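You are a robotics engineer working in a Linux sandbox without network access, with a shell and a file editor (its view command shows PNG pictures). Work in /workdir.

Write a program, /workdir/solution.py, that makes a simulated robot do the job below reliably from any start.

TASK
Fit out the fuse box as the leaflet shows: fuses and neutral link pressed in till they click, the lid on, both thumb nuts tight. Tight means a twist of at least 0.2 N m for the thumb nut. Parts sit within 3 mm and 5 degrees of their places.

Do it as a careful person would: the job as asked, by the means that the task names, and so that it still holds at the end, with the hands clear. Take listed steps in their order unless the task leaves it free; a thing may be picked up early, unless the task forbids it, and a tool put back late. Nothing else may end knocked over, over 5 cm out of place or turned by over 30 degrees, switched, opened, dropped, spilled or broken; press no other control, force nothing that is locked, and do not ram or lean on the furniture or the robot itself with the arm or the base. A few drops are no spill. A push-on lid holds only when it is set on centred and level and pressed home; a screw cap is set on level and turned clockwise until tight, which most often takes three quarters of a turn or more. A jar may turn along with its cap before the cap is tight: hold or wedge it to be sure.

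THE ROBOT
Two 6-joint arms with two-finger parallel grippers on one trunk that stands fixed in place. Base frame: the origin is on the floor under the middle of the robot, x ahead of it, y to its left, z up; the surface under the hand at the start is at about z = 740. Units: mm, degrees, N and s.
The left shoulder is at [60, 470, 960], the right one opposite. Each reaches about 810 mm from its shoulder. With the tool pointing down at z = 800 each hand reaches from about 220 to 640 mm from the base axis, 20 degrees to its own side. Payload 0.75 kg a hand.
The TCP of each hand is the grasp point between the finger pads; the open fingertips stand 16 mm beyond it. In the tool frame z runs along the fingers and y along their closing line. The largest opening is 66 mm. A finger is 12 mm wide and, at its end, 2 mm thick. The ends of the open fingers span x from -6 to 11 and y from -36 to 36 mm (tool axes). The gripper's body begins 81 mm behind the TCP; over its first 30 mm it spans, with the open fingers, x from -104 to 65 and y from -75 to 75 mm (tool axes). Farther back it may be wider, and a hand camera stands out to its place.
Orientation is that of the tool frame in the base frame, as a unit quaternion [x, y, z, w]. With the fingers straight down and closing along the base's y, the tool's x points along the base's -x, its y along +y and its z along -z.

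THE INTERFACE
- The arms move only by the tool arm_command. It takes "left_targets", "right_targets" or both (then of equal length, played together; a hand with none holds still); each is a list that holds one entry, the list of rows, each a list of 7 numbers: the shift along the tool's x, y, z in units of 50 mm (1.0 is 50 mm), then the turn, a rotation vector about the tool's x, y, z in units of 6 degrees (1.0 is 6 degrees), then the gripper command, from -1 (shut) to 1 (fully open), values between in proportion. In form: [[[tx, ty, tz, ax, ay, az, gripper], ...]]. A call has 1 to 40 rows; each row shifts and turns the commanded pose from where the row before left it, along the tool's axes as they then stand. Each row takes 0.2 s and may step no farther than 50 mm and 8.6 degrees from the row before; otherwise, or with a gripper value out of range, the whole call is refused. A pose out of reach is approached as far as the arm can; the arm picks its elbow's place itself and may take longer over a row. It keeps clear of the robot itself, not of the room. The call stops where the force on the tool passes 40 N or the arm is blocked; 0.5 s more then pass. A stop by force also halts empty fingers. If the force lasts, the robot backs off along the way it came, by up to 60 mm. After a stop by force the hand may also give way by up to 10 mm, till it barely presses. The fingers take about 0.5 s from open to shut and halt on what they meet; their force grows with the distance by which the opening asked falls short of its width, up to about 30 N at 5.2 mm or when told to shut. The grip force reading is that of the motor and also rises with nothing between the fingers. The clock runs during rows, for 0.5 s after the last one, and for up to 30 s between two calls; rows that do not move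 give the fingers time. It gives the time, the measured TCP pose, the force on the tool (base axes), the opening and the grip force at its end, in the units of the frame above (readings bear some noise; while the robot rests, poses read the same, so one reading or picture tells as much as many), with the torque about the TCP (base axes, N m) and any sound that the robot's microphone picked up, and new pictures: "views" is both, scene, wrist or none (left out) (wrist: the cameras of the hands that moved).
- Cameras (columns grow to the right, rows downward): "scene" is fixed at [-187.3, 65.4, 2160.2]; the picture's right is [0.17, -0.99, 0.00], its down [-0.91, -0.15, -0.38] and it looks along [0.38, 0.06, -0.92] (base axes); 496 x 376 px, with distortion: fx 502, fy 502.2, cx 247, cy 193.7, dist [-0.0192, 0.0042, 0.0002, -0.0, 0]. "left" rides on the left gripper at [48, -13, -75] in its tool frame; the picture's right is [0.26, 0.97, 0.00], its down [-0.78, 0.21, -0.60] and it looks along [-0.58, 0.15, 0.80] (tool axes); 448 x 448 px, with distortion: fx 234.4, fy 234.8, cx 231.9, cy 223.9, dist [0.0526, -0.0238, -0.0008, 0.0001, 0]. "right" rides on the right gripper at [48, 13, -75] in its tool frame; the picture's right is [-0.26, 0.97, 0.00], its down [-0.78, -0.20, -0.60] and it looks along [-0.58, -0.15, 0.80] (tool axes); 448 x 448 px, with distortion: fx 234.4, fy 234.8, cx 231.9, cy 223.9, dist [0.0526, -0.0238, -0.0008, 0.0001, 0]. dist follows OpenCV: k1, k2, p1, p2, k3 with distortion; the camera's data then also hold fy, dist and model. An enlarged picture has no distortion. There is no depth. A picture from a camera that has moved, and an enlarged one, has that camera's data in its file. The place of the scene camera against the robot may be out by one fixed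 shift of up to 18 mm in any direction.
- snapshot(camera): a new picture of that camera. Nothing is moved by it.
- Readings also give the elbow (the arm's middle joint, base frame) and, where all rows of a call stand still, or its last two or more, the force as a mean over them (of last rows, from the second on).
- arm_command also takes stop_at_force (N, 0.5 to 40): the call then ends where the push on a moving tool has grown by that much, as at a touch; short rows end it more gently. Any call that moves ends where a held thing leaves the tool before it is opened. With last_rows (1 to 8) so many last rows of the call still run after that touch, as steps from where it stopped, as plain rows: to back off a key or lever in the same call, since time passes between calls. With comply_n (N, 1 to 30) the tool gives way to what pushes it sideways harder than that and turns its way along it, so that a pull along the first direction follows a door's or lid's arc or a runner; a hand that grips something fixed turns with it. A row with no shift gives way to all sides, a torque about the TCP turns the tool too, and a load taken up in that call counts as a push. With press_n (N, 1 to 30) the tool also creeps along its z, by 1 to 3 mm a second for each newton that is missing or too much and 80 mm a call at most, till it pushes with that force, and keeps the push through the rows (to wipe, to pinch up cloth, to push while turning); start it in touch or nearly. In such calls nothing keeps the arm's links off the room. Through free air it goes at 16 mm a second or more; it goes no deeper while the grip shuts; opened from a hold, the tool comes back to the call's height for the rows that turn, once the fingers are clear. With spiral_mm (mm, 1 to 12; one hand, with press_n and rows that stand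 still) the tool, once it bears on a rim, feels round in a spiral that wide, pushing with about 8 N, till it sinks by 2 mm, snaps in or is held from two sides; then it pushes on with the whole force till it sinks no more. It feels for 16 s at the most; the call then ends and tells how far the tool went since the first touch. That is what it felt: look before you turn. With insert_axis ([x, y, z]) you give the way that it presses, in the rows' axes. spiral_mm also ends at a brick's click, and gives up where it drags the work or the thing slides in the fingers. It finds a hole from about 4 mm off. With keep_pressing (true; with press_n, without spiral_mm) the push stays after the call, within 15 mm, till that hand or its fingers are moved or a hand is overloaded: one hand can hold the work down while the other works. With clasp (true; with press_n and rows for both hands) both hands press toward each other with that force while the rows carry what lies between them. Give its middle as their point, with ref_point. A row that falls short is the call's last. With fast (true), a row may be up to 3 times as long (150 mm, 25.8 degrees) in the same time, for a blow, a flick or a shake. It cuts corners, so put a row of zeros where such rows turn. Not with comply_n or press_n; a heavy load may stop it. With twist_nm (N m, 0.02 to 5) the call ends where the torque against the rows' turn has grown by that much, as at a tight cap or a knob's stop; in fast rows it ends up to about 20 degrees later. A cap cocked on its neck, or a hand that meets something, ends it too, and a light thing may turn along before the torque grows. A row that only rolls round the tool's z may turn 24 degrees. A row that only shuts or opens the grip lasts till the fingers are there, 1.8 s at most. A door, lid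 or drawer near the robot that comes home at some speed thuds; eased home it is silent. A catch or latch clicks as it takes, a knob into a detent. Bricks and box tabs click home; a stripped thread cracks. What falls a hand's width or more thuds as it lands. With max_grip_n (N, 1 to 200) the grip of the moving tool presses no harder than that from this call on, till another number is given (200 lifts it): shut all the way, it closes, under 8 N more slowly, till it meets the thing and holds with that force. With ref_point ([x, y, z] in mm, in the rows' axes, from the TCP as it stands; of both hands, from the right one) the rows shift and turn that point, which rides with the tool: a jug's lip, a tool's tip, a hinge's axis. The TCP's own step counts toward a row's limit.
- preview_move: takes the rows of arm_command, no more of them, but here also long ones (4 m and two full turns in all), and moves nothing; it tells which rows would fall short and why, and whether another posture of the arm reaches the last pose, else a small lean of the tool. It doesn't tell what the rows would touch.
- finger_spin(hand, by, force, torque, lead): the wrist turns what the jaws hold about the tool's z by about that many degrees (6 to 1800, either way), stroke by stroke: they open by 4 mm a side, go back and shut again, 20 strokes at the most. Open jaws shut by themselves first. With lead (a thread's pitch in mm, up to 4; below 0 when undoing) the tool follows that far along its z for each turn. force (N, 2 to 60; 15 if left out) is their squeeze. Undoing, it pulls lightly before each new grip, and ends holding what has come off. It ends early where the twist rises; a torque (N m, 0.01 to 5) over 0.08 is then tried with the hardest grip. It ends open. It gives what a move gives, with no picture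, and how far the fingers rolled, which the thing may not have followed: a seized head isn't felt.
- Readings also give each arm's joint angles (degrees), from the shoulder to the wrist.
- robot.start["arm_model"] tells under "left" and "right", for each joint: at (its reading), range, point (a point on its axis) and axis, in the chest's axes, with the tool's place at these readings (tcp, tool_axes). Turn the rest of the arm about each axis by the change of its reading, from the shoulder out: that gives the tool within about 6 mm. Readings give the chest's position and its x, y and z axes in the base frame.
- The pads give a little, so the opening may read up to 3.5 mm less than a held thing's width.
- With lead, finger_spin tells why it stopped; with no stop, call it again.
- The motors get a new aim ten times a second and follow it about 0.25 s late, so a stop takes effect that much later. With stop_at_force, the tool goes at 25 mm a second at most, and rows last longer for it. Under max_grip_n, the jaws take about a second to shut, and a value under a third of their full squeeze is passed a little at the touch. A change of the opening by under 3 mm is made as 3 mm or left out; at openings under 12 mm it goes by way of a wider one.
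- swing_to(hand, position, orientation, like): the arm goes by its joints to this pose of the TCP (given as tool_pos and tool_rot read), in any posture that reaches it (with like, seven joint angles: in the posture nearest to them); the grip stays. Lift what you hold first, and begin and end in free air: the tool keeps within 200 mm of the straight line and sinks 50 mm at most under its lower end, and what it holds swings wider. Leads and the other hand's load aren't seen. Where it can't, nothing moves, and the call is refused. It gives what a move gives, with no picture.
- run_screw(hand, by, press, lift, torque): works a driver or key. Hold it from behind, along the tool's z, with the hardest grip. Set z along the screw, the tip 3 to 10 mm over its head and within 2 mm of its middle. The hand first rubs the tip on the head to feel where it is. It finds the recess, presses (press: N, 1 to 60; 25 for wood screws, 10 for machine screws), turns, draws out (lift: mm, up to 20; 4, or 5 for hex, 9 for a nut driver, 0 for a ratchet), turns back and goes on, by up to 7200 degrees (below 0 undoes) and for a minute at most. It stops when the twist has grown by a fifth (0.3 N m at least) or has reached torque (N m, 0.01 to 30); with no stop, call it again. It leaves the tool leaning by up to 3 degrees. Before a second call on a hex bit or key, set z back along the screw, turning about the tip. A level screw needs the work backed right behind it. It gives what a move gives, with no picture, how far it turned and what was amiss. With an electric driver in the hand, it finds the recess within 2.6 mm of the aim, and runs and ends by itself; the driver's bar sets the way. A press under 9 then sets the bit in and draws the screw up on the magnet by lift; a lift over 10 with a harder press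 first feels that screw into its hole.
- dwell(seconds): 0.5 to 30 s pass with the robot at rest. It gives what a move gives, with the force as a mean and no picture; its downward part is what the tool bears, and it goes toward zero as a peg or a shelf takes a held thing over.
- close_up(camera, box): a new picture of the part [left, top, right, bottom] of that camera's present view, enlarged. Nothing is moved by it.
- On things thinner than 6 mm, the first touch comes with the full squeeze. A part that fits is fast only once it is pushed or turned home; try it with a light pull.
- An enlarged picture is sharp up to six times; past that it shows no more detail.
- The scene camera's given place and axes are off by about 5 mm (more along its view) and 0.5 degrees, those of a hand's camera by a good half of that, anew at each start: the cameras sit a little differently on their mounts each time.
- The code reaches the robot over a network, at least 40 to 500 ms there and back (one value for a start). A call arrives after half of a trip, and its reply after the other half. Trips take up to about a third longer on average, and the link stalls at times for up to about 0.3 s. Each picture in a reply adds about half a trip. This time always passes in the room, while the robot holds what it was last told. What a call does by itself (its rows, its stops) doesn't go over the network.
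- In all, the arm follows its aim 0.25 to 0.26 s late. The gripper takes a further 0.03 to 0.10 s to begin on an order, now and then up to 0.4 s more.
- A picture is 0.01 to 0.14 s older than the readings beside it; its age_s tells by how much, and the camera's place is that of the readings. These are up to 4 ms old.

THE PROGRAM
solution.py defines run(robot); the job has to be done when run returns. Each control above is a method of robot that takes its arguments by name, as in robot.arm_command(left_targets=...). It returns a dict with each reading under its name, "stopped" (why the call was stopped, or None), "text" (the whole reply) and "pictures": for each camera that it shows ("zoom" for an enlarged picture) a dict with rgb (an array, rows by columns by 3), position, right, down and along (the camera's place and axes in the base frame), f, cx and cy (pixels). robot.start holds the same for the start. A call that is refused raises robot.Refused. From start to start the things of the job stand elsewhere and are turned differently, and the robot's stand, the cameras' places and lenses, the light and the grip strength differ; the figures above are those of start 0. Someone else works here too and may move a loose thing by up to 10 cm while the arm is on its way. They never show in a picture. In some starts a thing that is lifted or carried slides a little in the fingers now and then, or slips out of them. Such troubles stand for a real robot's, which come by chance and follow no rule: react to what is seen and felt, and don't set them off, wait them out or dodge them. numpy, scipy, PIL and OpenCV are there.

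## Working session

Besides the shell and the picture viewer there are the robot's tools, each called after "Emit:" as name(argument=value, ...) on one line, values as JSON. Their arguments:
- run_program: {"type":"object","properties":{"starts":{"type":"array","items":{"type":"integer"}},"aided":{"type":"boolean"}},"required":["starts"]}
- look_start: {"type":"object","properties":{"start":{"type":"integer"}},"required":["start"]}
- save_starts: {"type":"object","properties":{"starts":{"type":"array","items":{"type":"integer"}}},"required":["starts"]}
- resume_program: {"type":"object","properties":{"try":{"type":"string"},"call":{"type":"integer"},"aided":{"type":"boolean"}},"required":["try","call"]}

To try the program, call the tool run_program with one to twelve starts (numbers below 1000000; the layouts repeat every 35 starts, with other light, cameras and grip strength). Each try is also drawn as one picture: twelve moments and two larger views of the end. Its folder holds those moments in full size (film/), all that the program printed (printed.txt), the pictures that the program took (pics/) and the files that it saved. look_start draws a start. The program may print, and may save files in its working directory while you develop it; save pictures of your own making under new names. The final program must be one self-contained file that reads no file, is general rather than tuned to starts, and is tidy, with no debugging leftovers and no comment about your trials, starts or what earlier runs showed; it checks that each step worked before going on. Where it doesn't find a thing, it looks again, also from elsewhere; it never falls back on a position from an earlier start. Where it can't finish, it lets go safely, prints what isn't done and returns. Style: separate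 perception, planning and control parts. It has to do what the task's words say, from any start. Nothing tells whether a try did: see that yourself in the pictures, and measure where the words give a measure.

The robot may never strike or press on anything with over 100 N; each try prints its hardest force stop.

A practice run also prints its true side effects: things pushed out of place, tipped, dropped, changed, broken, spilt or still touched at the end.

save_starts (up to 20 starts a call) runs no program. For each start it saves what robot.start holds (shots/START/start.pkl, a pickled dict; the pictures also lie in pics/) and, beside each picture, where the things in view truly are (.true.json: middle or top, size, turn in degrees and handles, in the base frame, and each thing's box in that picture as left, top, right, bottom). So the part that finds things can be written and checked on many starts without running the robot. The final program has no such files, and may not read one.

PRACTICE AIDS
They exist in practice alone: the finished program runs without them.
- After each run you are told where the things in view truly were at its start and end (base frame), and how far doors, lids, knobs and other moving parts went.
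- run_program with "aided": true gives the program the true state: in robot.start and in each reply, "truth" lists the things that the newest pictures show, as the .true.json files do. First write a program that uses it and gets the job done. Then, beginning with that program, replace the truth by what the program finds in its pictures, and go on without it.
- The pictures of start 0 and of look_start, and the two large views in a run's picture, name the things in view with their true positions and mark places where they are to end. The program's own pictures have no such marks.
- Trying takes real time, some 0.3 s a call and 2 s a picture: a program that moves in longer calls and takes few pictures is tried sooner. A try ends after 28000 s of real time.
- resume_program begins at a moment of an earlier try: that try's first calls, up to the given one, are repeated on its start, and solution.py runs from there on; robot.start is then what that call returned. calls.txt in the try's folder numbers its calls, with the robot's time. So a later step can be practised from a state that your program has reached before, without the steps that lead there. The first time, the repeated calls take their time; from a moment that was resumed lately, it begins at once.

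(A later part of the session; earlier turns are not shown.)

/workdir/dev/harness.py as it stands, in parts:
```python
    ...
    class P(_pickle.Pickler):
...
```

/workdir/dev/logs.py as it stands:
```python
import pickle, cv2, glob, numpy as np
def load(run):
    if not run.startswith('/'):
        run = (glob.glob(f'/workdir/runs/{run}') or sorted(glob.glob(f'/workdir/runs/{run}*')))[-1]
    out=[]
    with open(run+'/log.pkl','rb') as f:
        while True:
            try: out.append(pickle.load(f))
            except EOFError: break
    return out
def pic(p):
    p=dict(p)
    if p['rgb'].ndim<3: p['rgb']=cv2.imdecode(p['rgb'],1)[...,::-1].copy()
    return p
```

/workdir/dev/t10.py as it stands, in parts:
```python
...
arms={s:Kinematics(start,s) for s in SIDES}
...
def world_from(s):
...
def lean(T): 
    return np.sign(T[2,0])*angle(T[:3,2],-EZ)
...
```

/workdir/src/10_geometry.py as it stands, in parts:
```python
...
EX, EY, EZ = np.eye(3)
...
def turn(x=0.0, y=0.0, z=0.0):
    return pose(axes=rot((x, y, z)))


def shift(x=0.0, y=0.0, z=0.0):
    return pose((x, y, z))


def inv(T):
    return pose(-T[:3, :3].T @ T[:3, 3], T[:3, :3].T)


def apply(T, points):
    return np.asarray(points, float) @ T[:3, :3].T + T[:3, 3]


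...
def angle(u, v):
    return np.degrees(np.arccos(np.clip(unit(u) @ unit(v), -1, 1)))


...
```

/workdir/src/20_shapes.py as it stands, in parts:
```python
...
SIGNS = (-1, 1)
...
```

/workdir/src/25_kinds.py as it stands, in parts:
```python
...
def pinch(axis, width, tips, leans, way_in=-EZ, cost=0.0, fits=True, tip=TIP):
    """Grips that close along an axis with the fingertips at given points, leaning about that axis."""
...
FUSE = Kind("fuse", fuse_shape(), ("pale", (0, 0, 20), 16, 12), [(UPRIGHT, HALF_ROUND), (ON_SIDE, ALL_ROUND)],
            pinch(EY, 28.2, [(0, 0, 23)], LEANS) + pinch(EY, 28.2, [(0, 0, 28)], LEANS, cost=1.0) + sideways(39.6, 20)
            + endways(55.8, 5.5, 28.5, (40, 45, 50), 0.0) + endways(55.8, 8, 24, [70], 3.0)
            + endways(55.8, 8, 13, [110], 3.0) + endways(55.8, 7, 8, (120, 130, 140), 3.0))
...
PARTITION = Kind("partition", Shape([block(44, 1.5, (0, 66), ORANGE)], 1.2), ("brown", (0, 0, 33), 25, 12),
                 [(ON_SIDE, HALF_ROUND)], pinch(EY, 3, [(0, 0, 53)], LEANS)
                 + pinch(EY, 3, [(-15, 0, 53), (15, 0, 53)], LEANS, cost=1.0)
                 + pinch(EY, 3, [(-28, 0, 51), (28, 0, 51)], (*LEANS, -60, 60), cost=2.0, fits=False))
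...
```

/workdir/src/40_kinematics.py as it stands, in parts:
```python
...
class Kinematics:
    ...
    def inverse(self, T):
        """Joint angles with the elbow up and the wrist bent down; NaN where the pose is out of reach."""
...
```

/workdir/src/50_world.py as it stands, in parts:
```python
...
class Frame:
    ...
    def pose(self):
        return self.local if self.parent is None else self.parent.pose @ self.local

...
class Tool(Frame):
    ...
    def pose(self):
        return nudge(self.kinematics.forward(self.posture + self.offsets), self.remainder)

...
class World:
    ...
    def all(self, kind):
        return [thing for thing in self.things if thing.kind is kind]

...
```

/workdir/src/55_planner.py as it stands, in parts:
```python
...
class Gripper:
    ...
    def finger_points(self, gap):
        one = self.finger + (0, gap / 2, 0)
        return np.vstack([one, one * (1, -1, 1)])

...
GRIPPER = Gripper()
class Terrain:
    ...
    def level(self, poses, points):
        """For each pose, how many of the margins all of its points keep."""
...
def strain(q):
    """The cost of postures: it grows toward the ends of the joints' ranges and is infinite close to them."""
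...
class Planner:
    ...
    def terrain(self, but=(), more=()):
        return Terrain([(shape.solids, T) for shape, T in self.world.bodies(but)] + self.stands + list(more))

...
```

```bash
cd /workdir && cat src/60_drive.py src/65_hand.py src/40_kinematics.py dev/harness.py dev/t10.py
```

```text
# =====================================================================================
# Control, first layer: one arm's motors. Postures here are the ones that the motors read.
# =====================================================================================

ROW_SHIFT, ROW_TURN, CALL_ROWS = 50.0, 6.0, 40
FULL_GAP, FULL_SQUEEZE = 66.0, 200.0


def read_tool(reply, side):
    return pose(reply[side + "_tool_pos"], Rotation.from_quat(reply[side + "_tool_rot"]).as_matrix())


class Trouble(Exception):
    """A step didn't go as planned."""


class Drive:
    """Leads the joints through postures. A joint trails its command by an amount that depends on the way
    it turns; that lag is predicted, learnt from each free move and added to the command. The joints are
    springs, so a push is made by commanding them beyond where they are held."""

    DEGREES_PER_NM = np.array([0.67, 0.216, 0.25, 0.9, 0.6, 2.0])

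    def __init__(self, robot, side):
        self.robot, self.side = robot, side
        self.kinematics = Kinematics(robot.start, side)
        self.command, self.jaws, self.push, self.burden = None, 1.0, np.zeros(3), 0.0
        self.learnt = np.zeros((2, 6))
        self.clicks = 0
        self.take(robot.start)

    def take(self, reply):
        self.reply = reply
        self.tool = read_tool(reply, self.side)
        self.posture = self.kinematics.inverse(self.tool)
        if not np.isfinite(self.posture).all():
            self.posture = np.array(reply[self.side + "_joint angles"])[REAL_JOINTS]
        self.gap = reply[self.side + "_finger_gap"]
        self.twist = -self.tool[:3, 2] @ reply[self.side + "_torque"]
        self.clicks += any(sound in str(reply.get("heard")) for sound in ("snap", "click"))
        return reply

    def lag(self, q, way, push=np.zeros(3)):
        """Command less posture for joints that turn backward (-1), turn forward (1) or rest (0)."""
        weight = self.kinematics.weight(q)
        middle = np.array([0, -0.2, 0, 0, 0, 0]) - weight * (0, 0.11, 0.125, 0.6, 0, 0)
        half = np.array([0.17, 0.16, 0, 0.18, 0.22, 0.2]) + np.abs(weight) * (0, 0.09, 0.13, 0, 0, 0)
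        give = self.DEGREES_PER_NM * ((push + self.burden * EZ) @ self.kinematics.jacobian(q)[:3]) / RAD / 1000
        return middle + give + self.learnt.mean(axis=0) + way * (half + (self.learnt[1] - self.learnt[0]) / 2)

    def anchor(self):
        """Makes the commanded pose known again, by asking for the pose that the hand has."""
        T = self.kinematics.forward(self.posture + self.lag(self.posture, 0))
        try:
            self.take(self.robot.swing_to(hand=self.side, position=T[:3, 3].tolist(),
                                          orientation=Rotation.from_matrix(T[:3, :3]).as_quat().tolist(),
                                          like=list(self.reply[self.side + "_joint angles"])))
        except self.robot.Refused:
            T = self.tool
        self.command, self.push = T, np.zeros(3)

    def send(self, commands, **options):
        """Plays commanded poses, a row each, or more where they are far apart."""
        rows, last = [], self.command
        for T in commands:
            start, step = last, between(last, T)
            count = int(max(np.linalg.norm(step[:3]) / 48, np.linalg.norm(step[3:]) / 8.3)) + 1
            for k in range(count):
                before, last = last, nudge(start, step * (k + 1) / count)
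                row = inv(before) @ last
                rows.append([*(row[:3, 3] / ROW_SHIFT).tolist(), *(rotvec(row[:3, :3]) / ROW_TURN).tolist(), self.jaws])
        self.command = None
        for first in range(0, len(rows), CALL_ROWS):
            reply = self.take(self.robot.arm_command(**{self.side + "_targets": [rows[first:first + CALL_ROWS]]}, **options))
            if reply["stopped"]:
                raise Trouble(reply["stopped"])
        self.command = last

    def follow(self, path, pushes=None):
        """Goes through the postures of a path and comes to rest at the last: in free air, or with a push
        for each of them. A push that is left from before dies away."""
        if self.command is None:
            self.anchor()
        path, free = np.asarray(path), pushes is None and not self.push.any()
        if pushes is None:
            pushes = np.linspace(self.push, np.zeros(3), len(path) + 1)[1:]
        steps = np.diff(np.vstack([self.posture, path]), axis=0)
        moved = np.abs(steps).sum(axis=0) > 0.02
        ways = np.sign(steps) * moved
        aims = [q + self.lag(q, way, force) for q, way, force in zip(path, ways, pushes)]
        aims += [aims[-1], path[-1] + self.lag(path[-1], 0, pushes[-1])]
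        self.push = pushes[-1]
        self.send(self.kinematics.forward(np.clip(aims, *(self.kinematics.range + (1, -1)).T)))
        missed = path[-1] - self.posture
        if free and np.abs(missed).max() > 2.2:
            self.command = None
            raise Trouble(f"the {self.side} arm was held up")
        if free and np.abs(missed).max() < 1.5:
            for edge, way in enumerate(SIGNS):
                self.learnt[edge] += np.clip(missed, -0.4, 0.4) * np.where(ways[-1] == way, 0.55, 0.25) * moved

    def roll(self, degrees, pace, **options):
        """Turns the last joint alone, by at most pace degrees a row. Tells whether it went all the way."""
        if self.command is None:
            self.anchor()
        count, last = int(abs(degrees) / pace) + 1, self.command @ turn(z=degrees)
        rows, self.command = [[0, 0, 0, 0, 0, degrees / count / ROW_TURN, self.jaws]] * count, None
        if not self.take(self.robot.arm_command(**{self.side + "_targets": [rows]}, **options))["stopped"]:
            self.command = last
        return self.command is not None

    def set_jaws(self, gap, squeeze=FULL_SQUEEZE):
        """Opens or shuts the fingers with the arm at rest."""
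        if self.command is None:
            self.anchor()
        self.jaws = float(np.clip(2 * gap / FULL_GAP - 1, -1, 1))
        self.send([self.command] * 2, max_grip_n=squeeze)


# =====================================================================================
# Control, second layer: a hand that goes to true poses and looks at things.
# =====================================================================================

ROLL_LIMIT = 160.0


class Hand:
    def __init__(self, robot, side, world):
        self.robot, self.side, self.world = robot, side, world
        self.drive = Drive(robot, side)
        self.tool = Tool(world.belief, self.drive.kinematics, self.drive.posture)
        self.mount = inv(self.drive.tool) @ View(robot.start["pictures"][side]).pose
        self.camera = Frame(world.belief, self.mount, spread(2.5, 0.4), self.tool)
        self.load, self.grip, self.parked = None, None, False

    @property
    def pose(self):
        return self.tool.pose

    def bulk(self):
        """Points of the gripper and its load, in the tool's frame."""
        points = GRIPPER.points(self.drive.gap)
        return points if self.load is None else np.vstack([points, apply(self.load.local, self.load.kind.hull)])

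    def carry(self, thing, grip=None):
        self.load, self.grip = thing, grip or self.grip
        self.drive.burden = thing.kind.weight if thing else 0.0

    def follow(self, path, pushes=None):
        if not np.isfinite(path).all():
            raise Trouble("out of reach")
        self.parked = False
        try:
            self.drive.follow(path, pushes)
        finally:
            self.tool.read(self.drive.posture)

    def trace(self, poses, pushes=None):
        """Goes through poses, a row each. With pushes, which may be zero, it expects to be held back."""
        path = self.tool.reading_for(np.array(poses))
        if np.abs(np.diff(np.vstack([self.drive.posture, path]), axis=0)).max() > 25:
            raise Trouble("the wrist would flip")
        self.follow(path, pushes)

    def line(self, T, step=6.0, push=None, least=1):
        """Goes straight to a pose; a downward push grows on the way."""
        start = self.pose
        change = between(start, T)
        count = int(max(np.linalg.norm(change[:3]) / step, np.linalg.norm(change[3:]) / 4, least - 1)) + 1
        self.trace([nudge(start, change * (k + 1) / count) for k in range(count)],
                   None if push is None else np.linspace(self.drive.push, -push * EZ, count + 1)[1:])

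    def settle(self, T, within, tries=3):
        """Goes to a pose in free air, again and again until it is there."""
        for _ in range(tries):
            miss = between(self.pose, T)
            if np.linalg.norm(miss * (1, 1, 0.4, 0.5, 0.5, 0.5)) < within:
                break
            self.line(T)

    def above(self, T):
        return self.pose[2, 3] - T[2, 3]

    def lower(self, T, stride=18.0):
        """Goes down onto a pose in stages. Tells whether the way was free."""
        stages = max(1, int(round(self.above(T) / stride)))
        for left in np.linspace(self.above(T), 0, stages + 1)[1:]:
            self.line(shift(z=left) @ T, 5.0)
            if self.above(T) - left > 5:
                return False
        return True

    def ease(self):
        """Takes the push off and stays."""
        self.line(self.pose, push=0, least=3)

    def open(self, gap):
        if abs(self.drive.gap - gap) > 1.5 or self.drive.jaws < -0.99:
            self.drive.set_jaws(gap)
            self.tool.read(self.drive.posture)

    def shut(self, squeeze=FULL_SQUEEZE):
        self.drive.set_jaws(0, squeeze)
        self.tool.read(self.drive.posture)
        return self.drive.gap

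    def holds(self):
        return self.drive.gap > max(self.grip.width - 6, 0.3)

    def roll(self, degrees, pace=23.0, **options):
        whole = self.drive.roll(degrees, pace, **options)
        self.tool.read(self.drive.posture)
        return whole

    def roll_room(self, T=None):
        """How far the hand can roll clockwise from a pose, or from where it is."""
        posture = self.drive.posture if T is None else self.tool.reading_for(T)
        return ROLL_LIMIT - self.drive.kinematics.sense * posture[5]

    def picture(self):
        view = View(self.robot.snapshot(camera=self.side)["pictures"][self.side])
        view.pose = self.camera.pose
        view.hidden = silhouette(view, [(finger_shape(self.drive.gap), inv(self.camera.local))], 8)
        return view

    def fingers(self):
        return finger_shape(self.drive.gap), self.pose


# =====================================================================================
# Kinematics of one arm, as its motors read it. All functions take stacks of postures.
# =====================================================================================

REAL_JOINTS = [0, 1, 3, 4, 5, 6]


def about(axis, degrees):
    """Stack of rotations about the y (1) or z (2) axis."""
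    c, s = np.cos(degrees * RAD), np.sin(degrees * RAD)
    R = np.zeros(np.shape(degrees) + (3, 3))
    i, j = (axis + 1) % 3, (axis + 2) % 3
    R[..., axis, axis], R[..., i, i], R[..., j, j], R[..., j, i], R[..., i, j] = 1, c, c, s, -s
    return R


class Kinematics:
    def __init__(self, start, side):
        model = start["arm_model"][side]
        points = np.array(model["point"])
        self.range = np.array(model["range"])[REAL_JOINTS]
        self.sense = np.sign(model["axis"][0][2])
        self.shoulder = points[1] + start["chest position"]
        upper = points[3] - points[1]
        self.upper = np.linalg.norm(upper)
        self.crank = np.degrees(np.arctan2(60, 300))
        self.fore = np.linalg.norm(points[5] - points[3])
        self.hand = np.linalg.norm(np.array(model["tcp"]) - points[5])

    def chain(self, q):
        """The elbow, the wrist, the tool's pose and the six joint axes."""
        q = np.asarray(q, float)
        base = about(2, self.sense * q[..., 0])
        fore = base @ about(1, q[..., 1] + q[..., 2])
        rolled = fore @ about(2, self.sense * q[..., 3])
        R = rolled @ about(1, q[..., 4]) @ about(2, self.sense * q[..., 5])
        elbow = self.shoulder + self.upper * (base @ about(1, q[..., 1] + self.crank))[..., 2]
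        wrist = elbow + self.fore * fore[..., 2]
        T = np.zeros(q.shape[:-1] + (4, 4))
        T[..., :3, :3], T[..., :3, 3], T[..., 3, 3] = R, wrist + self.hand * R[..., 2], 1
        axes = np.stack([self.sense * base[..., 2], base[..., 1], base[..., 1],
                         self.sense * fore[..., 2], rolled[..., 1], self.sense * R[..., 2]], axis=-2)
        return elbow, wrist, T, axes

    def forward(self, q):
        return self.chain(q)[2]

    def jacobian(self, q):
        """The tool's nudge for a degree of each joint."""
        elbow, wrist, T, axes = self.chain(q)
        points = np.array([self.shoulder, self.shoulder, elbow, wrist, wrist, wrist])
        return np.vstack([np.cross(axes, T[:3, 3] - points).T * RAD, axes.T])

    def weight(self, q):
        """Roughly the torque of the arm's own weight on each joint, in N m."""
        elbow, wrist, T, axes = self.chain(q)
        masses = ((0.3 * self.shoulder + 0.7 * elbow, 0.8, 1), ((elbow + wrist) / 2, 0.75, 2),
                  (apply(T, (-10, 0, -110)), 0.9, 5))
        points = np.array([self.shoulder, self.shoulder, elbow, wrist, wrist, wrist])
        return sum(np.cross(axes, place - points)[:, 2] * -0.00981 * mass * (np.arange(6) <= last)
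                   for place, mass, last in masses)

    def inverse(self, T):
        """Joint angles with the elbow up and the wrist bent down; NaN where the pose is out of reach."""
        R = T[..., :3, :3]
        x, y, z = np.moveaxis(T[..., :3, 3] - self.hand * R[..., 2] - self.shoulder, -1, 0)
        distance = np.sqrt(x * x + y * y + z * z)
        with np.errstate(invalid="ignore"):
            bend = np.arccos((distance ** 2 - self.upper ** 2 - self.fore ** 2) / (2 * self.upper * self.fore))
        lean = (np.arctan2(np.hypot(x, y), z)
                - np.arctan2(self.fore * np.sin(bend), self.upper + self.fore * np.cos(bend))) / RAD
        swing, slope = np.arctan2(y, x) / RAD, lean + bend / RAD
        W = np.swapaxes(about(2, swing) @ about(1, slope), -1, -2) @ R
        return np.stack([self.sense * swing, lean - self.crank, bend / RAD + self.crank,
                         self.sense * np.arctan2(W[..., 1, 2], W[..., 0, 2]) / RAD,
                         np.arccos(np.clip(W[..., 2, 2], -1, 1)) / RAD,
                         self.sense * np.arctan2(W[..., 2, 1], -W[..., 2, 0]) / RAD], axis=-1)

# ---------------------------------------------------------------- development harness
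import time as _time, glob as _glob, traceback as _tb, json as _json, os as _os
np.set_printoptions(precision=1, suppress=True, linewidth=170)
_G = globals()
def _constants():
    c = {'class:' + k: v for k, v in _G.items() if isinstance(v, type) and v.__module__ == Job.__module__}
    for k, v in _G.items():
        if isinstance(v, Kind):
            c['kind:' + k] = v; c['shape:' + k] = v.shape
            for i, g in enumerate(v.grips): c[f'grip:{k}:{i}'] = g
    for s in itertools.chain(*STEPS): c['seat:' + s.name] = s
    return c
def _save(job, path):
    ids = {id(v): k for k, v in _constants().items()}; ids[id(job.robot)] = 'robot'
    class P(_pickle.Pickler):
        def persistent_id(self, o): return ids.get(id(o))
    for h in job.hands.values(): h.drive.reply = {k: v for k, v in h.drive.reply.items() if k != 'pictures'}
    with open(path, 'wb') as f: P(f).dump(job)
def _load(path, robot):
    c = _constants(); c['robot'] = robot
    class U(_pickle.Unpickler):
        def persistent_load(self, k): return c[k]
    with open(path, 'rb') as f: return U(f).load()
_S = dict(robot=None, log=None, t0=0, job=None)
def _say(*a):
    print(f"{_S['robot'].n:4d} {_time.time() - _S['t0']:5.0f}s", *a, file=_S['log'], flush=True)
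def _wrap(cls, name, before=None, after=None):
    if not hasattr(cls, name): return
    fn = getattr(cls, name)
    def w(*a, **k):
        if before: before(*a, **k)
        r = fn(*a, **k)
        if after: after(r, *a, **k)
        return r
    setattr(cls, name, w)
def _name(world, frame):
    return f'{frame.kind.name}#{world.things.index(frame)}' if isinstance(frame, Thing) else 'fingers'
def _after_match(fit, world, view, camera, frame, shape, others, leeway=None, *a, **k):
    if fit.count < 8: return
    guess = frame.seen_from(camera)[0]; d = between(guess, fit.pose); R = camera.pose[:3, :3]
    _S['robot'].note('match', name=_name(world, frame), guess=guess, fit=fit.pose, support=fit.support, count=fit.count, camera=camera.pose,
                     things=[(t.kind.name, t.pose) for t in world.things if t.known], tools={s: (h.pose, h.drive.gap) for s, h in _S['job'].hands.items()})
    _say(f"      see{'+' if leeway is not None else ' '} {_name(world, frame):18s} sup {fit.support:.2f} n {fit.count:3d} d", np.r_[R @ d[:3], R @ d[3:]])
def _ck(job, *a, **k):
    r = _S['robot']
    r.dwell(seconds=0.5)
    _save(job, f"ck_{r.n}_{r.clock:.1f}.pkl")
def _lean(T): return int(round(np.sign(T[2, 0]) * angle(T[:3, 2], -EZ)))
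def _after_follow(r, hand, path, push=None):
    push = None if push is None else push[-1]
    d = hand.drive; e = between(d.kinematics.forward(path[-1]), d.tool); rep = d.reply
    snd = [l for l in rep['text'].split('\n') if any(w in l.lower() for w in ('sound', 'click', 'thud', 'crack', 'hear'))]
    _say(f"    {hand.side[0]} rows {len(path):2d} at", hand.pose[:3, 3], 'miss', e, 'F', np.array(rep[hand.side + '_force']), f'gap {d.gap:.1f}', '' if push is None else f'push {push}', snd or '')
_wrap(World, 'match', after=_after_match)
_wrap(Hand, 'follow', after=_after_follow)
_wrap(Hand, 'roll', after=lambda r, h, deg, *a, **k: _say(f'    roll {deg:.0f}', r, 'at', h.pose[:3, 3], f'q6 {h.drive.posture[5]:.1f} T {h.drive.twist:.2f} gap {h.drive.gap}', h.drive.reply[h.side + '_force'], h.drive.reply['stopped'], h.drive.reply.get('heard'), [(t['centre'], t['yaw']) for t in h.drive.reply.get('truth', []) if 'nut' in t['name'] and t['centre'][2] > 800]))
_wrap(Hand, 'shut', after=lambda r, h, *a: _say('   shut', r, h.drive.reply[h.side + '_gripper_force']))
for _n in ('choose', 'survey', 'fit', 'hand_over', 'screw_on'): _wrap(Job, _n, before=_ck if _n in ('choose',) else None)
for _n in ('survey', 'calibrate', 'put_down', 'hand_over', 'withdraw', 'park', 'recover', 'catch_thread', 'screw_down', 'enter', 'press', 'hover', 'inspect', 'release'):
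    _wrap(Job, _n, before=(lambda n: lambda job, *a, **k: _say('  ' + n, *[x.side for x in a if isinstance(x, Hand)]))(_n))
_wrap(Job, 'take', before=lambda job, hand, thing, grip: _say('TAKE', hand.side, _name(job.world, thing), apply(thing.pose, thing.shape.centre), 'width', grip.width, 'lean', _lean(thing.pose @ grip.pose), 'q', hand.tool.reading_for(thing.pose @ grip.pose)))
_wrap(Job, 'fit', before=lambda job, hand, seat, target: _say('FIT', hand.side, seat.name, 'lean', _lean(target @ hand.grip.pose), 'q', hand.tool.reading_for(target @ hand.grip.pose), 'offsets', hand.tool.offsets))
_wrap(Trouble, '__init__', before=lambda e, *a: _say('TROUBLE', *a))
def run(robot):
    robot = _Rec(robot); _S.update(robot=robot, log=open('dev.txt', 'w'), t0=_time.time())
    try:
        if robot.start['clock'] > 1:
            f = sorted(_glob.glob(f"/workdir/runs/*/ck_*_{robot.start['clock']:.1f}.pkl"))
            cfg = _json.load(open('/workdir/dev/cfg.json')) if _os.path.exists('/workdir/dev/cfg.json') else {}
            f = f[-1] if f else cfg['ck']
            job = _load(f, robot); robot.n = int(f.split('ck_')[1].split('_')[0]); _say('resumed', f)
        else:
            job = Job(robot)
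        _S['job'] = job
        cfg = _json.load(open('/workdir/dev/cfg.json')) if _os.path.exists('/workdir/dev/cfg.json') else {}
        _st = _os.getcwd().split('start')[-1]
        only = cfg.get('only', {}).get(_st)
        if only: job.done = [s for s in itertools.chain(*STEPS) if not any(o in s.name for o in only)]
        if cfg.get('script'): exec(open(cfg['script']).read(), dict(_G, job=job, robot=robot))
        else: job.work()
    except Exception:
        _say(_tb.format_exc()); print(_tb.format_exc()[-600:])
    print('calls', robot.n, 'real %.0f s' % (_time.time() - _S['t0']), 'cpu %.0f s' % _time.process_time())
from core import *
import time
start=load('007_start0')[0][3]
arms={s:Kinematics(start,s) for s in SIDES}
KN={k.name:k for g in SEARCH_ORDER for k in g}
def world_from(s):
    W=World(); items=[]
    if os.path.exists(f'/workdir/tmp/found{s}.pkl'):
        items=pickle.load(open(f'/workdir/tmp/found{s}.pkl','rb')); b=items[2][1]
        off=np.array([23+50*round((b[0,3]-28)/50),50*round((b[1,3]-5)/50)])-b[:2,3]
        items=[(n,shift(*off)@T) for n,T in items]
    else:
        tr={}
        for f in glob.glob(f'/workdir/shots/{s}/pics/*.true.json'):
            for t in json.load(open(f))['things']: tr[t['name'],tuple(t['centre'])]=t
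        P=np.array([t['centre'] for t in tr.values() if t['name']=='partition']).mean(0)
        items=[('rack',shift(P[0],P[1],740)),('fuse box',shift(P[0]-90,50*round((P[1]+237)/50),740))]
        for t in tr.values():
            n=t['name']; c=t['centre']
            if n=='partition': continue
            n={'box lid':'lid','blade fuse':'fuse','terminal cover':'green cover' if c[1]>200 else 'yellow cover'}.get(n,n)
            k=KN[n]; R=turn(z=t['yaw']+(90 if n in('lid','leaflet','fuse','neutral link') else 0))@k.rests[-1 if t['tilt']>45 else 0][0]
            m=apply(R,k.shape.centre if n!='leaflet' else (96,0,0))
            items.append((n,shift(c[0]-m[0],c[1]-m[1],740)@R))
    for n,T in items:
        th=[t for t in W.all(KN[n]) if not t.known][0]; th.put(None,th.kind.settled(T),spread(1,1)); th.known=True
    for p,y in zip(W.all(PARTITION),RACK_SLOTS): p.put(W.rack,shift(0,y,6),spread(1,1)); p.known=True
    W.table=np.array([(180,-400),(900,-400),(900,760),(180,760)],np.float32)
    return W
def lean(T): 
    return np.sign(T[2,0])*angle(T[:3,2],-EZ)
if __name__=='__main__':
  for s in map(int,sys.argv[1:]):
    W=world_from(s); P=Planner(W,arms); t0=time.time(); out=[]; n=0
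    for seat in sum(STEPS,[]):
        cands=[t for t in W.all(seat.kind) if t.known and t.seat is None]
        if not cands: out.append(seat.name[:9]+':none'); continue
        opts=[(P.next_move(t,seat,P.terrain([t])),t) for t in cands[:1]]
        m,t=opts[0]
        if seat.kind is NUT: m=P.next_move(t,seat,P.terrain([t]+W.all(LID)),later=P.terrain([t]))
        pass; txt=seat.name.replace('grommet','g').replace('partition','p').replace('thumb ','').replace('neutral ','').replace(' cover','')+':'
        held=None
        while m is not None:
            n+=1; txt+=f"{m.side[0].upper()}{m.cost:.0f}({lean(t.pose@m.grip.pose):.0f},{lean(m.target@m.grip.pose):.0f})"
            t.put(None,m.target,spread(1,1))
            if m.final: break
            held=(SIDES[m.side=='left'],m.onward) if m.onward else None
            txt+='^' if held else '>'
            m=P.next_move(t,seat,P.terrain([t]),held)
        if m is None: txt+='FAIL'
        t.put(W.box,seat.pose,spread(1,1)); t.seat=seat; out.append(txt)
    print(s,'box y %.0f'%W.box.pose[1,3],'%.0fs'%(time.time()-t0),n,'moves',' '.join(out),flush=True)
```

```bash
cd /workdir/dev && cat t12.py; cat core.py | head -60; python3 - <<'E'
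from t10 import *
print(arms['left'].range, arms['left'].shoulder, arms['right'].shoulder)
for s in range(20):
    W=world_from(s); out=[]
    for t in W.things:
        if t.known and t.kind.grips and t.kind is not PARTITION:
            p=apply(t.pose,t.shape.centre); d=min(np.linalg.norm((p-a.shoulder)[:2]) for a in arms.values())
            out.append(f"{t.kind.name[:4]}({p[0]:.0f},{p[1]:.0f}){'*%d'%d if d>600 else ''}")
    print(s,'box',W.box.pose[:2,3].round(),' '.join(out))
E
```

```text
from t10 import *
W=world_from(3); P=Planner(W,arms)
t=max(W.all(FUSE),key=lambda t:t.pose[0,3]); ter=P.terrain([t]); print(apply(t.pose,t.shape.centre), t.pose)
for side in SIDES:
    for g in FUSE.grips:
        T=t.pose@g.pose
        if abs(T[2,1])>0.2 or angle(T[:3,2],-EZ)>63: continue
        q=arms[side].inverse(T)
        if np.isfinite(q).all(): print(side,g.width,round(lean(T)),q,strain(q),np.isfinite(arms[side].inverse(shift(z=40)@T)[2]),ter.level(T,GRIPPER.body),ter.level(T,GRIPPER.finger_points(g.to_take)))
import glob, sys, os
sys.path.insert(0,'/workdir/dev')
for _f in sorted(glob.glob('/workdir/src/*.py')):
    exec(compile(open(_f).read(), _f, 'exec'))
from logs import load, pic
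import json, pickle
from PIL import Image
np.set_printoptions(precision=2, suppress=True, linewidth=170)
def ldpic(f):
    f=f[:-4] if f.endswith('.png') else f
    if not f.startswith('/'): 
        r,n=f.split('/'); f=sorted(glob.glob(f'/workdir/runs/{r}*/pics/{n}*.png'))[0][:-4]
    z=json.load(open(f+'.json')); z['rgb']=np.array(Image.open(f+'.png').convert('RGB')); return z
def overlay(view, items, scale=1.5, gain=1.0, text=None, others=None):
    im=cv2.resize(np.clip(view.rgb*float(gain),0,255).astype(np.uint8),None,fx=scale,fy=scale,interpolation=cv2.INTER_CUBIC)
    for k,(shape,T) in enumerate(items):
        o=Outline(view,shape,T,items[:k]+items[k+1:]+list(others or []),3000)
        if not len(o): continue
        _,px,ac=o.place(T); off,q=o.measure(T,3)
        for p,a,e,qq in zip(px,ac,off,q):
            p=(p+0.5)*scale-0.5
            cv2.circle(im,(int(p[0]*16),int(p[1]*16)),12,(0,255,0) if abs(e)<1.5 and qq>0.3 else (255,0,255),-1,cv2.LINE_AA,4)
    if text: cv2.putText(im,text,(4,16),0,0.5,(255,255,0),1,cv2.LINE_AA)
    return im
def grid(ims,cols,out='/workdir/tmp/a.png'):
    w=max(i.shape[1] for i in ims); h=max(i.shape[0] for i in ims); rows=(len(ims)+cols-1)//cols
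    S=np.zeros((h*rows,w*cols,3),np.uint8)
    for k,i in enumerate(ims): S[k//cols*h:k//cols*h+i.shape[0],k%cols*w:k%cols*w+i.shape[1]]=i
    Image.fromarray(S).save(out)
def bundle(make, p, free, obs, poses, priors=None, reaches=(6,4,3,2,2), psig=3.0, known_ground=True, verbose=True):
    """obs: list of dict(view, g=pose index, arg=make argument, others, pre=fixed transform before pose, post=after). priors: {g:(T,cov)}"""
    from scipy.spatial import cKDTree
    p=dict(p); poses=list(poses); n=len(free); p0=dict(p); priors=priors or {}
    for reach in reaches:
        cache={}
        blocks=[]
        for ob in obs:
            arg=ob.get('arg'); mk=(lambda q:make(q)) if arg is None else (lambda q:make(q,arg))
            if arg not in cache:
                sh=mk(p); Ds=[]
                for k in free:
                    a=mk({**p,k:p[k]+0.02})
                    d,ix=cKDTree(np.c_[a.sample,a.first+a.second]).query(np.c_[sh.sample,sh.first+sh.second])
                    D=a.sample[ix]-sh.sample; D-=np.sum(D*sh.tangent,1)[:,None]*sh.tangent; D[np.linalg.norm(D,axis=1)>0.3]=0; Ds.append(D)
                cache[arg]=sh,Ds
            sh,Ds=cache[arg]; v=ob['view']; pre=ob.get('pre',np.eye(4)); T=pre@poses[ob['g']]
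            o=Outline(v,sh,T,ob.get('others',()),4000,known_ground)
            if len(o)<8: continue
            off,q=o.measure(T,reach*ob.get('rs',1)); J=o.jacobian(T)@reframe(pre[:3,:3]); _,px,ac=o.place(T)
            Jp=np.array([np.sum((v.project(apply(T,o.point+D[o.index]))-px)*ac,1)/0.02 for D in Ds]).reshape(n,len(o)).T
            blocks.append((ob['g'],off,q*o.weight*ob.get('w',1),J,Jp,ob.get('rs',1)))
        m=n+6*len(poses); x=np.zeros(m)
        for sc in (reach,0.5*reach,0.35*reach,0.35*reach):
            H=np.diag(np.r_[np.full(n,1/psig**2),np.tile(np.repeat(1/np.square([30,10.]),3),len(poses))]); g=np.zeros(m)
            g[:n]=np.array([p0[k]-p[k] for k in free])/psig**2
            for i,(T0,cov) in priors.items():
                ix=n+6*i+np.arange(6); I=np.linalg.inv(cov); H[np.ix_(ix,ix)]+=I; g[ix]-=I@between(T0,poses[i])
            for i,off,w,J,Jp,rs in blocks:
                ix=np.r_[np.arange(n),n+6*i+np.arange(6)]; A=np.c_[Jp,J]
                w=w/(1+((off-A@x[ix])/sc/rs)**2)**2
[[-175.  175.]
 [-104.   70.]
 [   2.  178.]
 [-175.  175.]
 [-105.  126.]
 [-175.  175.]] [ 60.2 470.2 960. ] [  60.2 -469.8  960. ]
0 box [423. 250.] gree(245,390) yell(344,-271) lid(550,608) neut(291,-116) thum(488,-99) thum(500,-191) fuse(417,-20) fuse(343,59) fuse(314,-26) wide(250,221) narr(534,385) narr(241,115)
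1 box [423. 100.] gree(246,410) yell(357,-248) lid(459,392) neut(256,-297) thum(443,-220) thum(498,-255) fuse(379,-64) fuse(279,221) fuse(348,-423) wide(263,129) narr(277,58) narr(537,79)*616
2 box [423. 200.] gree(268,474) yell(461,-302) lid(551,577) neut(331,-225) thum(631,-177)*641 thum(251,153) fuse(514,-167) fuse(326,-11) fuse(416,-39) wide(254,245) narr(249,63) narr(516,355)
3 box [423. 250.] gree(322,489) yell(428,-39) lid(546,620) neut(522,-112) thum(515,-200) thum(459,-216) fuse(630,-59)*702 fuse(314,72) fuse(324,-68) wide(557,153) narr(429,425) narr(269,274)
4 box [423. 200.] gree(265,527) yell(360,-289) lid(442,550) neut(446,-194) thum(288,75) thum(591,-77)*660 fuse(318,-44) fuse(243,-272) fuse(546,-254) wide(563,115)*615 narr(278,324) narr(423,-16)
5 box [473. 100.] gree(330,326) yell(433,-268) lid(551,490) neut(329,-298) thum(695,-321)*652 thum(451,-404) fuse(336,-411) fuse(326,-197) fuse(315,-64) wide(465,-128) narr(414,266) narr(429,-76)
6 box [423. 250.] gree(284,549) yell(293,4) lid(462,614) neut(347,-136) thum(447,-155) thum(443,-74) fuse(351,106) fuse(505,112) fuse(461,-233) wide(260,237) narr(307,320) narr(550,244)
7 box [423. 200.] gree(254,358) yell(454,-272) lid(459,501) neut(283,-305) thum(250,-155) thum(355,-181) fuse(326,22) fuse(266,189) fuse(394,-96) wide(406,13) narr(558,169) narr(314,-64)
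8 box [423. 150.] gree(253,448) yell(414,-116) lid(473,445) neut(614,-207)*612 thum(575,-274) thum(445,-273) fuse(318,-227) fuse(253,-91) fuse(249,5) wide(324,-50) narr(314,297) narr(366,-51)
9 box [423. 250.] gree(285,483) yell(468,-145) lid(463,531) neut(249,170) thum(251,-161) thum(232,46) fuse(571,146)*604 fuse(666,-143)*688 fuse(306,51) wide(406,95) narr(571,236) narr(253,324)
10 box [423. 200.] gree(266,512) yell(433,-120) lid(481,509) neut(468,-294) thum(580,140)*615 thum(373,25) fuse(304,-266) fuse(283,-128) fuse(292,-13) wide(277,242) narr(251,330) narr(261,182)
11 box [423. 100.] gree(229,323) yell(326,-295) lid(524,476) neut(589,-357) thum(350,-370) thum(521,-262) fuse(370,-62) fuse(275,-56) fuse(285,-173) wide(364,284) narr(481,279) narr(407,-175)
12 box [423. 100.] gree(252,306) yell(388,-128) lid(469,425) neut(408,-316) thum(519,-344) thum(540,-273) fuse(303,-187) fuse(291,-379) fuse(268,61) wide(250,-55) narr(541,131) narr(340,274)
13 box [473. 200.] gree(342,469) yell(518,-199) lid(509,466) neut(383,-151) thum(617,-144)*645 thum(610,136)*643 fuse(366,2) fuse(504,50)*611 fuse(321,-91) wide(339,210) narr(271,184) narr(354,88)
14 box [423. 250.] gree(256,552) yell(401,-57) lid(462,590) neut(386,-233) thum(556,-206) thum(643,-52)*716 fuse(266,-208) fuse(297,-45) fuse(323,90) wide(305,347) narr(401,61) narr(551,173)
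15 box [423. 200.] gree(268,373) yell(402,-55) lid(500,462) neut(329,-108) thum(499,-201) thum(248,-178) fuse(563,68)*644 fuse(425,-294) fuse(241,26) wide(324,35) narr(595,158)*619 narr(318,-22)
16 box [423. 100.] gree(282,441) yell(463,-237) lid(483,382) neut(295,-341) thum(616,-302) thum(352,-345) fuse(316,-113) fuse(438,-351) fuse(314,-242) wide(269,7) narr(241,103) narr(272,232)
17 box [423. 150.] gree(268,343) yell(565,-242) lid(486,457) neut(325,-53) thum(567,112)*620 thum(347,-129) fuse(250,47) fuse(339,-246) fuse(488,-197) wide(435,-66) narr(336,15) narr(276,213)
18 box [373. 300.] gree(216,588) yell(415,-51) lid(392,581) neut(283,-123) thum(372,155) thum(492,243) fuse(229,246) fuse(374,-131) fuse(352,78) wide(229,389) narr(343,427) narr(250,137)
19 box [473. 250.] gree(271,385) yell(485,27)*613 lid(479,614) neut(419,43) thum(625,187)*631 thum(485,-144) fuse(333,44) fuse(296,-83) fuse(419,-207) wide(628,265)*603 narr(546,404) narr(287,164)
```

```bash
cd /workdir/dev && cat > t12.py <<'E'
from t10 import *
W=world_from(3); P=Planner(W,arms)
t=max(W.all(FUSE),key=lambda t:t.pose[0,3]); ter=P.terrain([t]); print(apply(t.pose,t.shape.centre), t.pose)
print([(x.kind.name,apply(x.pose,x.shape.centre).round()) for x in W.things if x.known and np.linalg.norm((x.pose-t.pose)[:2,3])<200])
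side='right'
for s in SIGNS:
  for g in pinch(EZ,39.6,[(x,0,20) for x in (-10,0,10)],range(-60,61,5),s*EY):
    for skew in (-15,0,15):
        T=t.pose@g.pose; c=apply(t.pose,t.shape.centre); T=shift(*c)@turn(z=skew)@shift(*-c)@T
        if abs(T[2,1])>0.2 or angle(T[:3,2],-EZ)>63: continue
        q=arms[side].inverse(T)
        if np.isfinite(q).all() and q[1]<68 and ter.level(T,GRIPPER.body)[0]>0: print(side,skew,(inv(t.pose)@T)[:3,3],round(lean(T)),q,strain(q),ter.level(T,GRIPPER.body),ter.level(T,GRIPPER.finger_points(g.to_take)))
E
python3 t12.py; cat ../src/20_shapes.py
```

```text
[629.85 -59.31 754.5 ] [[ -0.94   0.    -0.34 637.94]
 [ -0.34   0.     0.94 -81.8 ]
 [  0.     1.    -0.   754.5 ]
 [  0.     0.     0.     1.  ]]
[('rack', array([512.,  15., 751.])), ('neutral link', array([ 522., -112.,  751.])), ('thumb nut', array([ 515., -200.,  750.])), ('fuse', array([630., -59., 755.])), ('partition', array([512.,  60., 779.])), ('partition', array([512.,  15., 779.])), ('partition', array([511., -30., 779.]))]
right -15 [ 1.02 12.97 20.13] -50 [ 43.33  67.64  46.52 -54.43  35.92  75.66] inf [1] [1]
right 15 [-1.   12.97 20.13] -50 [35.64 61.45 59.62 -4.15  8.95  4.65] inf [2] [3]
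right 15 [-2.13 13.79 20.43] -45 [35.62 62.69 54.01 -1.85 18.31  2.34] 5.906010957622573 [1] [3]
right 15 [ 1.86 10.01 19.37] 40 [  35.61   63.99   49.62   -1.17   26.4  -178.33] inf [1] [4]
right 15 [-3.32 14.51 20.75] -40 [35.6  65.   46.6  -1.09 28.41  1.57] inf [2] [4]
right 15 [ 0.97 11.1  19.6 ] 35 [  35.59   67.25   40.51   -0.75   37.25 -178.76] inf [2] [4]
right -15 [10.68 12.97 22.72] -50 [ 43.96  65.48  51.07 -57.39  35.05  79.62] inf [1] [0]
right 15 [ 8.66 12.97 17.54] -50 [35.66 59.4  64.02 -5.72  6.61  6.24] inf [1] [3]
right -15 [14.33  8.84 23.7 ] 45 [  43.45   66.05   48.03  -46.42   37.57 -110.72] inf [1] [0]
right -15 [ 9.55 13.79 22.42] -45 [ 43.14  66.56  45.93 -44.84  38.47  67.12] inf [1] [1]
right 15 [ 7.53 13.79 17.85] -45 [35.64 60.36 58.92 -2.19 15.74  2.7 ] 5.501427872069931 [3] [3]
right -15 [13.53 10.01 23.49] 40 [  42.61   67.8    41.74  -35.52   42.72 -121.6 ] inf [1] [0]
right 15 [11.51 10.01 16.78] 40 [  35.62   61.4    55.     -1.33   23.6  -178.15] inf [3] [4]
right 15 [ 6.33 14.51 18.16] -40 [35.62 62.21 52.37 -1.22 25.43  1.73] 4.016464241403089 [2] [4]
right 15 [10.62 11.1  17.02] 35 [  35.6    63.97   47.25   -0.83   33.79 -178.65] inf [3] [4]
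right 15 [ 5.09 15.11 18.5 ] -35 [35.6  65.3  43.69 -0.78 36.01  1.28] inf [3] [4]
right 15 [18.32 12.97 14.95] -50 [35.67 57.51 68.11 -8.7   4.44  9.23] inf [1] [3]
right -15 [19.21 13.79 25.01] -45 [ 43.77  64.34  50.57 -47.34  37.21  70.61] inf [1] [1]
right 15 [17.19 13.79 15.26] -45 [35.65 58.25 63.39 -2.61 13.38  3.14] inf [4] [3]
right -15 [23.19 10.01 26.08] 40 [  43.22   65.27   46.96  -37.61   40.89 -118.5 ] inf [1] [0]
right 15 [21.17 10.01 14.19] 40 [  35.64   59.1    59.82   -1.5    21.09 -177.95] inf [3] [4]
right -15 [18.01 14.51 24.69] -40 [ 42.89  66.03  44.47 -36.27  42.09  59.56] inf [1] [1]
right 0 [17.6  14.51 20.  ] -40 [ 39.49  61.15  54.58 -26.88  28.63  39.32] 2.9375830355635624 [1] [2]
right 15 [15.99 14.51 15.58] -40 [35.63 59.77 57.46 -1.38 22.79  1.91] 3.0925501146778442 [4] [4]
right -15 [22.3  11.1  25.84] 35 [  42.33   67.75   39.48  -28.35   47.38 -127.75] inf [1] [0]
right 15 [20.28 11.1  14.43] 35 [  35.62   61.21   52.94   -0.92   30.86 -178.54] inf [3] [4]
right 15 [14.75 15.11 15.91] -35 [35.61 62.28 49.89 -0.86 32.83  1.38] 3.775456327287734 [3] [4]
right 15 [19.31 12.11 14.69] 30 [  35.6    64.58   43.88   -0.6    41.54 -178.86] inf [4] [4]
right 15 [13.45 15.61 16.26] -30 [35.59 66.34 39.59 -0.57 44.07  1.09] inf [4] [4]


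# =====================================================================================
# What the things look like. In the box's frame x points to the wall with the two narrow
# notches, y toward L1 and z up from the table. A part's origin is under its middle.
# =====================================================================================

GREY, FLOOR, CERAMIC = (140, 141, 136), (125, 122, 114), (200, 197, 186)
BRASS, COPPER, STEEL = (215, 185, 80), (185, 110, 55), (190, 190, 190)
WHITE, METAL, BLUE, BLACK = (205, 203, 195), (155, 155, 155), (40, 85, 175), (38, 38, 40)
RED, YELLOW, GREEN, ORANGE = (165, 30, 32), (195, 175, 35), (45, 150, 60), (190, 105, 20)
WOOD, SMOKE, FINGER = (110, 75, 35), (150, 162, 168), (45, 45, 47)

SIGNS = (-1, 1)
WAYS = (72.0, 24.0, -24.0, -72.0)
GUIDES = (48.0, 0.0, -48.0)
POSTS = ((80.0, 90.0), (-80.0, -90.0))
WALL_TOP, LID_HEIGHT, STUD_TOP = 35.9, 54.0, 97.3
RACK_SLOTS = (45.0, 0.0, -45.0)


def span(sign, low, high):
    return sorted((sign * low, sign * high))


def bar(x, section, colour, weight=1.0):
    """A body along x from its cross-section, given as (y, z) pairs."""
    return Solid([(end, y, z) for end in x for y, z in section], colour, weight)


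def box_shape():
    solids = [block(91.1, 102.1, (0, 6), FLOOR, 0)]
    for s in SIGNS:
        solids += [block(95, span(s, 102.1, 106), (0, WALL_TOP), GREY),
                   block(span(s, 91.1, 95), 102.1, (0, 10), GREY),
                   block((-95, -91.1), span(s, 22.6, 102.1), (10, WALL_TOP), GREY)]
        solids += [block((x - 10.7, x + 10.7), span(s, 106, 123.3), (0, 4.5), GREY, 0.4) for x in (-60, 60)]
    solids += [block((91.1, 95), y, (10, WALL_TOP), GREY) for y in ((-102.1, -48.7), (-19.3, 15.3), (44.7, 102.1))]
    for y in WAYS:
        solids.append(block(41.8, (y - 14.8, y + 14.8), (6, 15.2), CERAMIC))
        for s in SIGNS:
            solids += [block(span(s, 49.2, 66.8), (y - 7.8, y + 7.8), (6, 29.7), BRASS),
                       prism(ring(s * 58, y, 4.3, 6, 30), (29.7, 29.9), (115, 100, 85)),
                       block(span(s, 38.9, 49.2), (y - 5.8, y + 5.8), (15.2, 18.5), COPPER)]
            jaw = ((3.4, 15.2), (6.4, 15.2), (6.4, 42.6), (5.5, 42.6), (3.4, 38.9))
            solids += [bar(span(s, 29.65, 38.9), [(y + t * a, z) for a, z in jaw], COPPER) for t in SIGNS]
    for y, s in itertools.product(GUIDES, SIGNS):
        cheek = ((1.9, 6), (4.95, 6), (4.95, 27.9), (1.9, 24.2))
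        solids += [bar(span(s, 35.1, 44.55), [(y + t * a, z) for a, z in cheek], GREY, 0.5) for t in SIGNS]
        solids.append(block(span(s, 44.55, 46.8), (y - 4.95, y + 4.95), (6, 27.9), GREY, 0.5))
        if y:
            solids += [lathe(s * 58, y, ((6, 5.5), (29.9, 5.5)), (150, 151, 147), 0.4),
                       lathe(s * 58, y, ((29.9, 3.05), (40.9, 3.05), (43.1, 1.75)), (165, 166, 162), 0.4, 14)]
    for x, y in POSTS:
        solids += [lathe(x, y, ((6, 6.6), (84.7, 6.6)), (150, 151, 147)),
                   lathe(x, y, ((84.7, 2.7), (94.5, 2.7), (STUD_TOP, 2.0)), STEEL, 0.6, 14)]
    return Shape(solids, 2.5)


def blades(start):
    section = [(t * y, z) for t in SIGNS for y, z in ((3, 23.9), (3, 11), (2, 8.9))]
    return [bar(span(s, start, 39), section, WHITE) for s in SIGNS]


def fuse_shape():
    solids = [block(23.4, 14.1, (0.2, 39.8), WHITE), *blades(27.9)]
    for s in SIGNS:
        solids += [block(span(s, 23.4, 27.9), 14.5, (0, 39.8), METAL),
                   block(span(s, 24.7, 26.5), 7, (39.8, 47.8), METAL, 0.6)]
    return Shape(solids, 1.2)


def link_shape():
    return Shape([block(27.2, 10.8, (0.3, 25.7), BLUE), block(21.8, 6.8, (25.7, 47.7), BLUE), *blades(27.2)], 1.2)


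def grommet_shape(half):
    flange = ((8.8, 0), (8.8, 25.5), (3.55, 25.5), (2.45, 23), (2.45, 2.5), (3.55, 0))
    solids = [bar((-half, half), [(s * y, z) for y, z in flange], BLACK) for s in SIGNS]
    return Shape([*solids, block(half - 5, 2.4, (0, 25.5), BLACK)], 1.0)


def cover_shape(colour):
    holes = [lathe(x, 0, ((7, 3.5), (7.1, 3.5)), (50, 50, 35), 1.0, 14) for x in (-48, 48)]
    return Shape([block(82, 10, (0, 7), colour), block(21.7, 5.7, (7, 23.8), colour, 0.6), *holes], 1.2)


def nut_shape():
    return Shape([lathe(0, 0, ((7.7, 13.5), (20, 13.5)), RED, 1.0, 28), lathe(0, 0, ((0, 7), (7.7, 7)), RED, 0.3),
                  lathe(0, 0, ((20, 3.1), (20.1, 3.1)), (45, 15, 15), 1.0, 14)], 1.2)


def lid_shape():
    top = LID_HEIGHT
    solids = [block(94.9, 105.9, (0, top), SMOKE, 0.5), block(7.4, 34.7, (top, 76), WHITE)]
    solids[0].clear = True
    for radius, lift, colour in ((24.2, 0.1, (65, 65, 60)), (19.0, 0.2, (215, 195, 45))):
        corners = [(radius, 0), (-radius / 2, 0.81 * radius), (-radius / 2, -0.81 * radius)]
        solids.append(prism(np.array(corners) - (50.8, 0), (top, top + lift), colour, 2.0))
    for x, y in POSTS:
        solids += [lathe(x, y, ((top, 7.5), (top + 0.1, 7.5)), (200, 202, 200), 1.5),
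                   lathe(x, y, ((top, 4.5), (top + 0.2, 4.5)), (120, 130, 140), 2.0, 16)]
    return Shape(solids, 1.6)


def rack_shape():
    rails = [block(33.7, span(s, 2, 8.9) + np.array(y), (6, 21.8), (100, 65, 28)) for y in RACK_SLOTS for s in SIGNS]
    return Shape([block(33.7, 61.8, (0, 6), WOOD), *rails], 2.0)


def finger_shape(gap):
    """Both fingers in the tool's frame. Only their fronts are true enough to be fitted."""
    sections = ((16, -0.45, 9.5, -0.4, 0.5), (-25, -14.8, 17.7, 3.4, 18.5), (-38, -20, 21, 4.5, 24),
                (-52, -25, 30, 6, 26), (-66, -25, 28, 7, 25))
    solids = [Solid([(x, s * (gap / 2 + y), z) for z, x0, x1, y0, y1 in part for x in (x0, x1) for y in (y0, y1)],
                    FINGER, weight)
              for s in SIGNS for part, weight in ((sections[:2], 1), (sections[1:3], 0), (sections[2:], 0))]
    shape = Shape(solids, 1.0)
    shape.weight = np.where(shape.sample[:, 2] > -23, shape.weight, 1e-6)
    return shape


def leaflet_shape():
    return Shape([Solid([(x + t, y, z) for x, z in ((0, 0), (134, 265)) for t in (0, 3) for y in (-210, 210)], WHITE)], 4.0)
```

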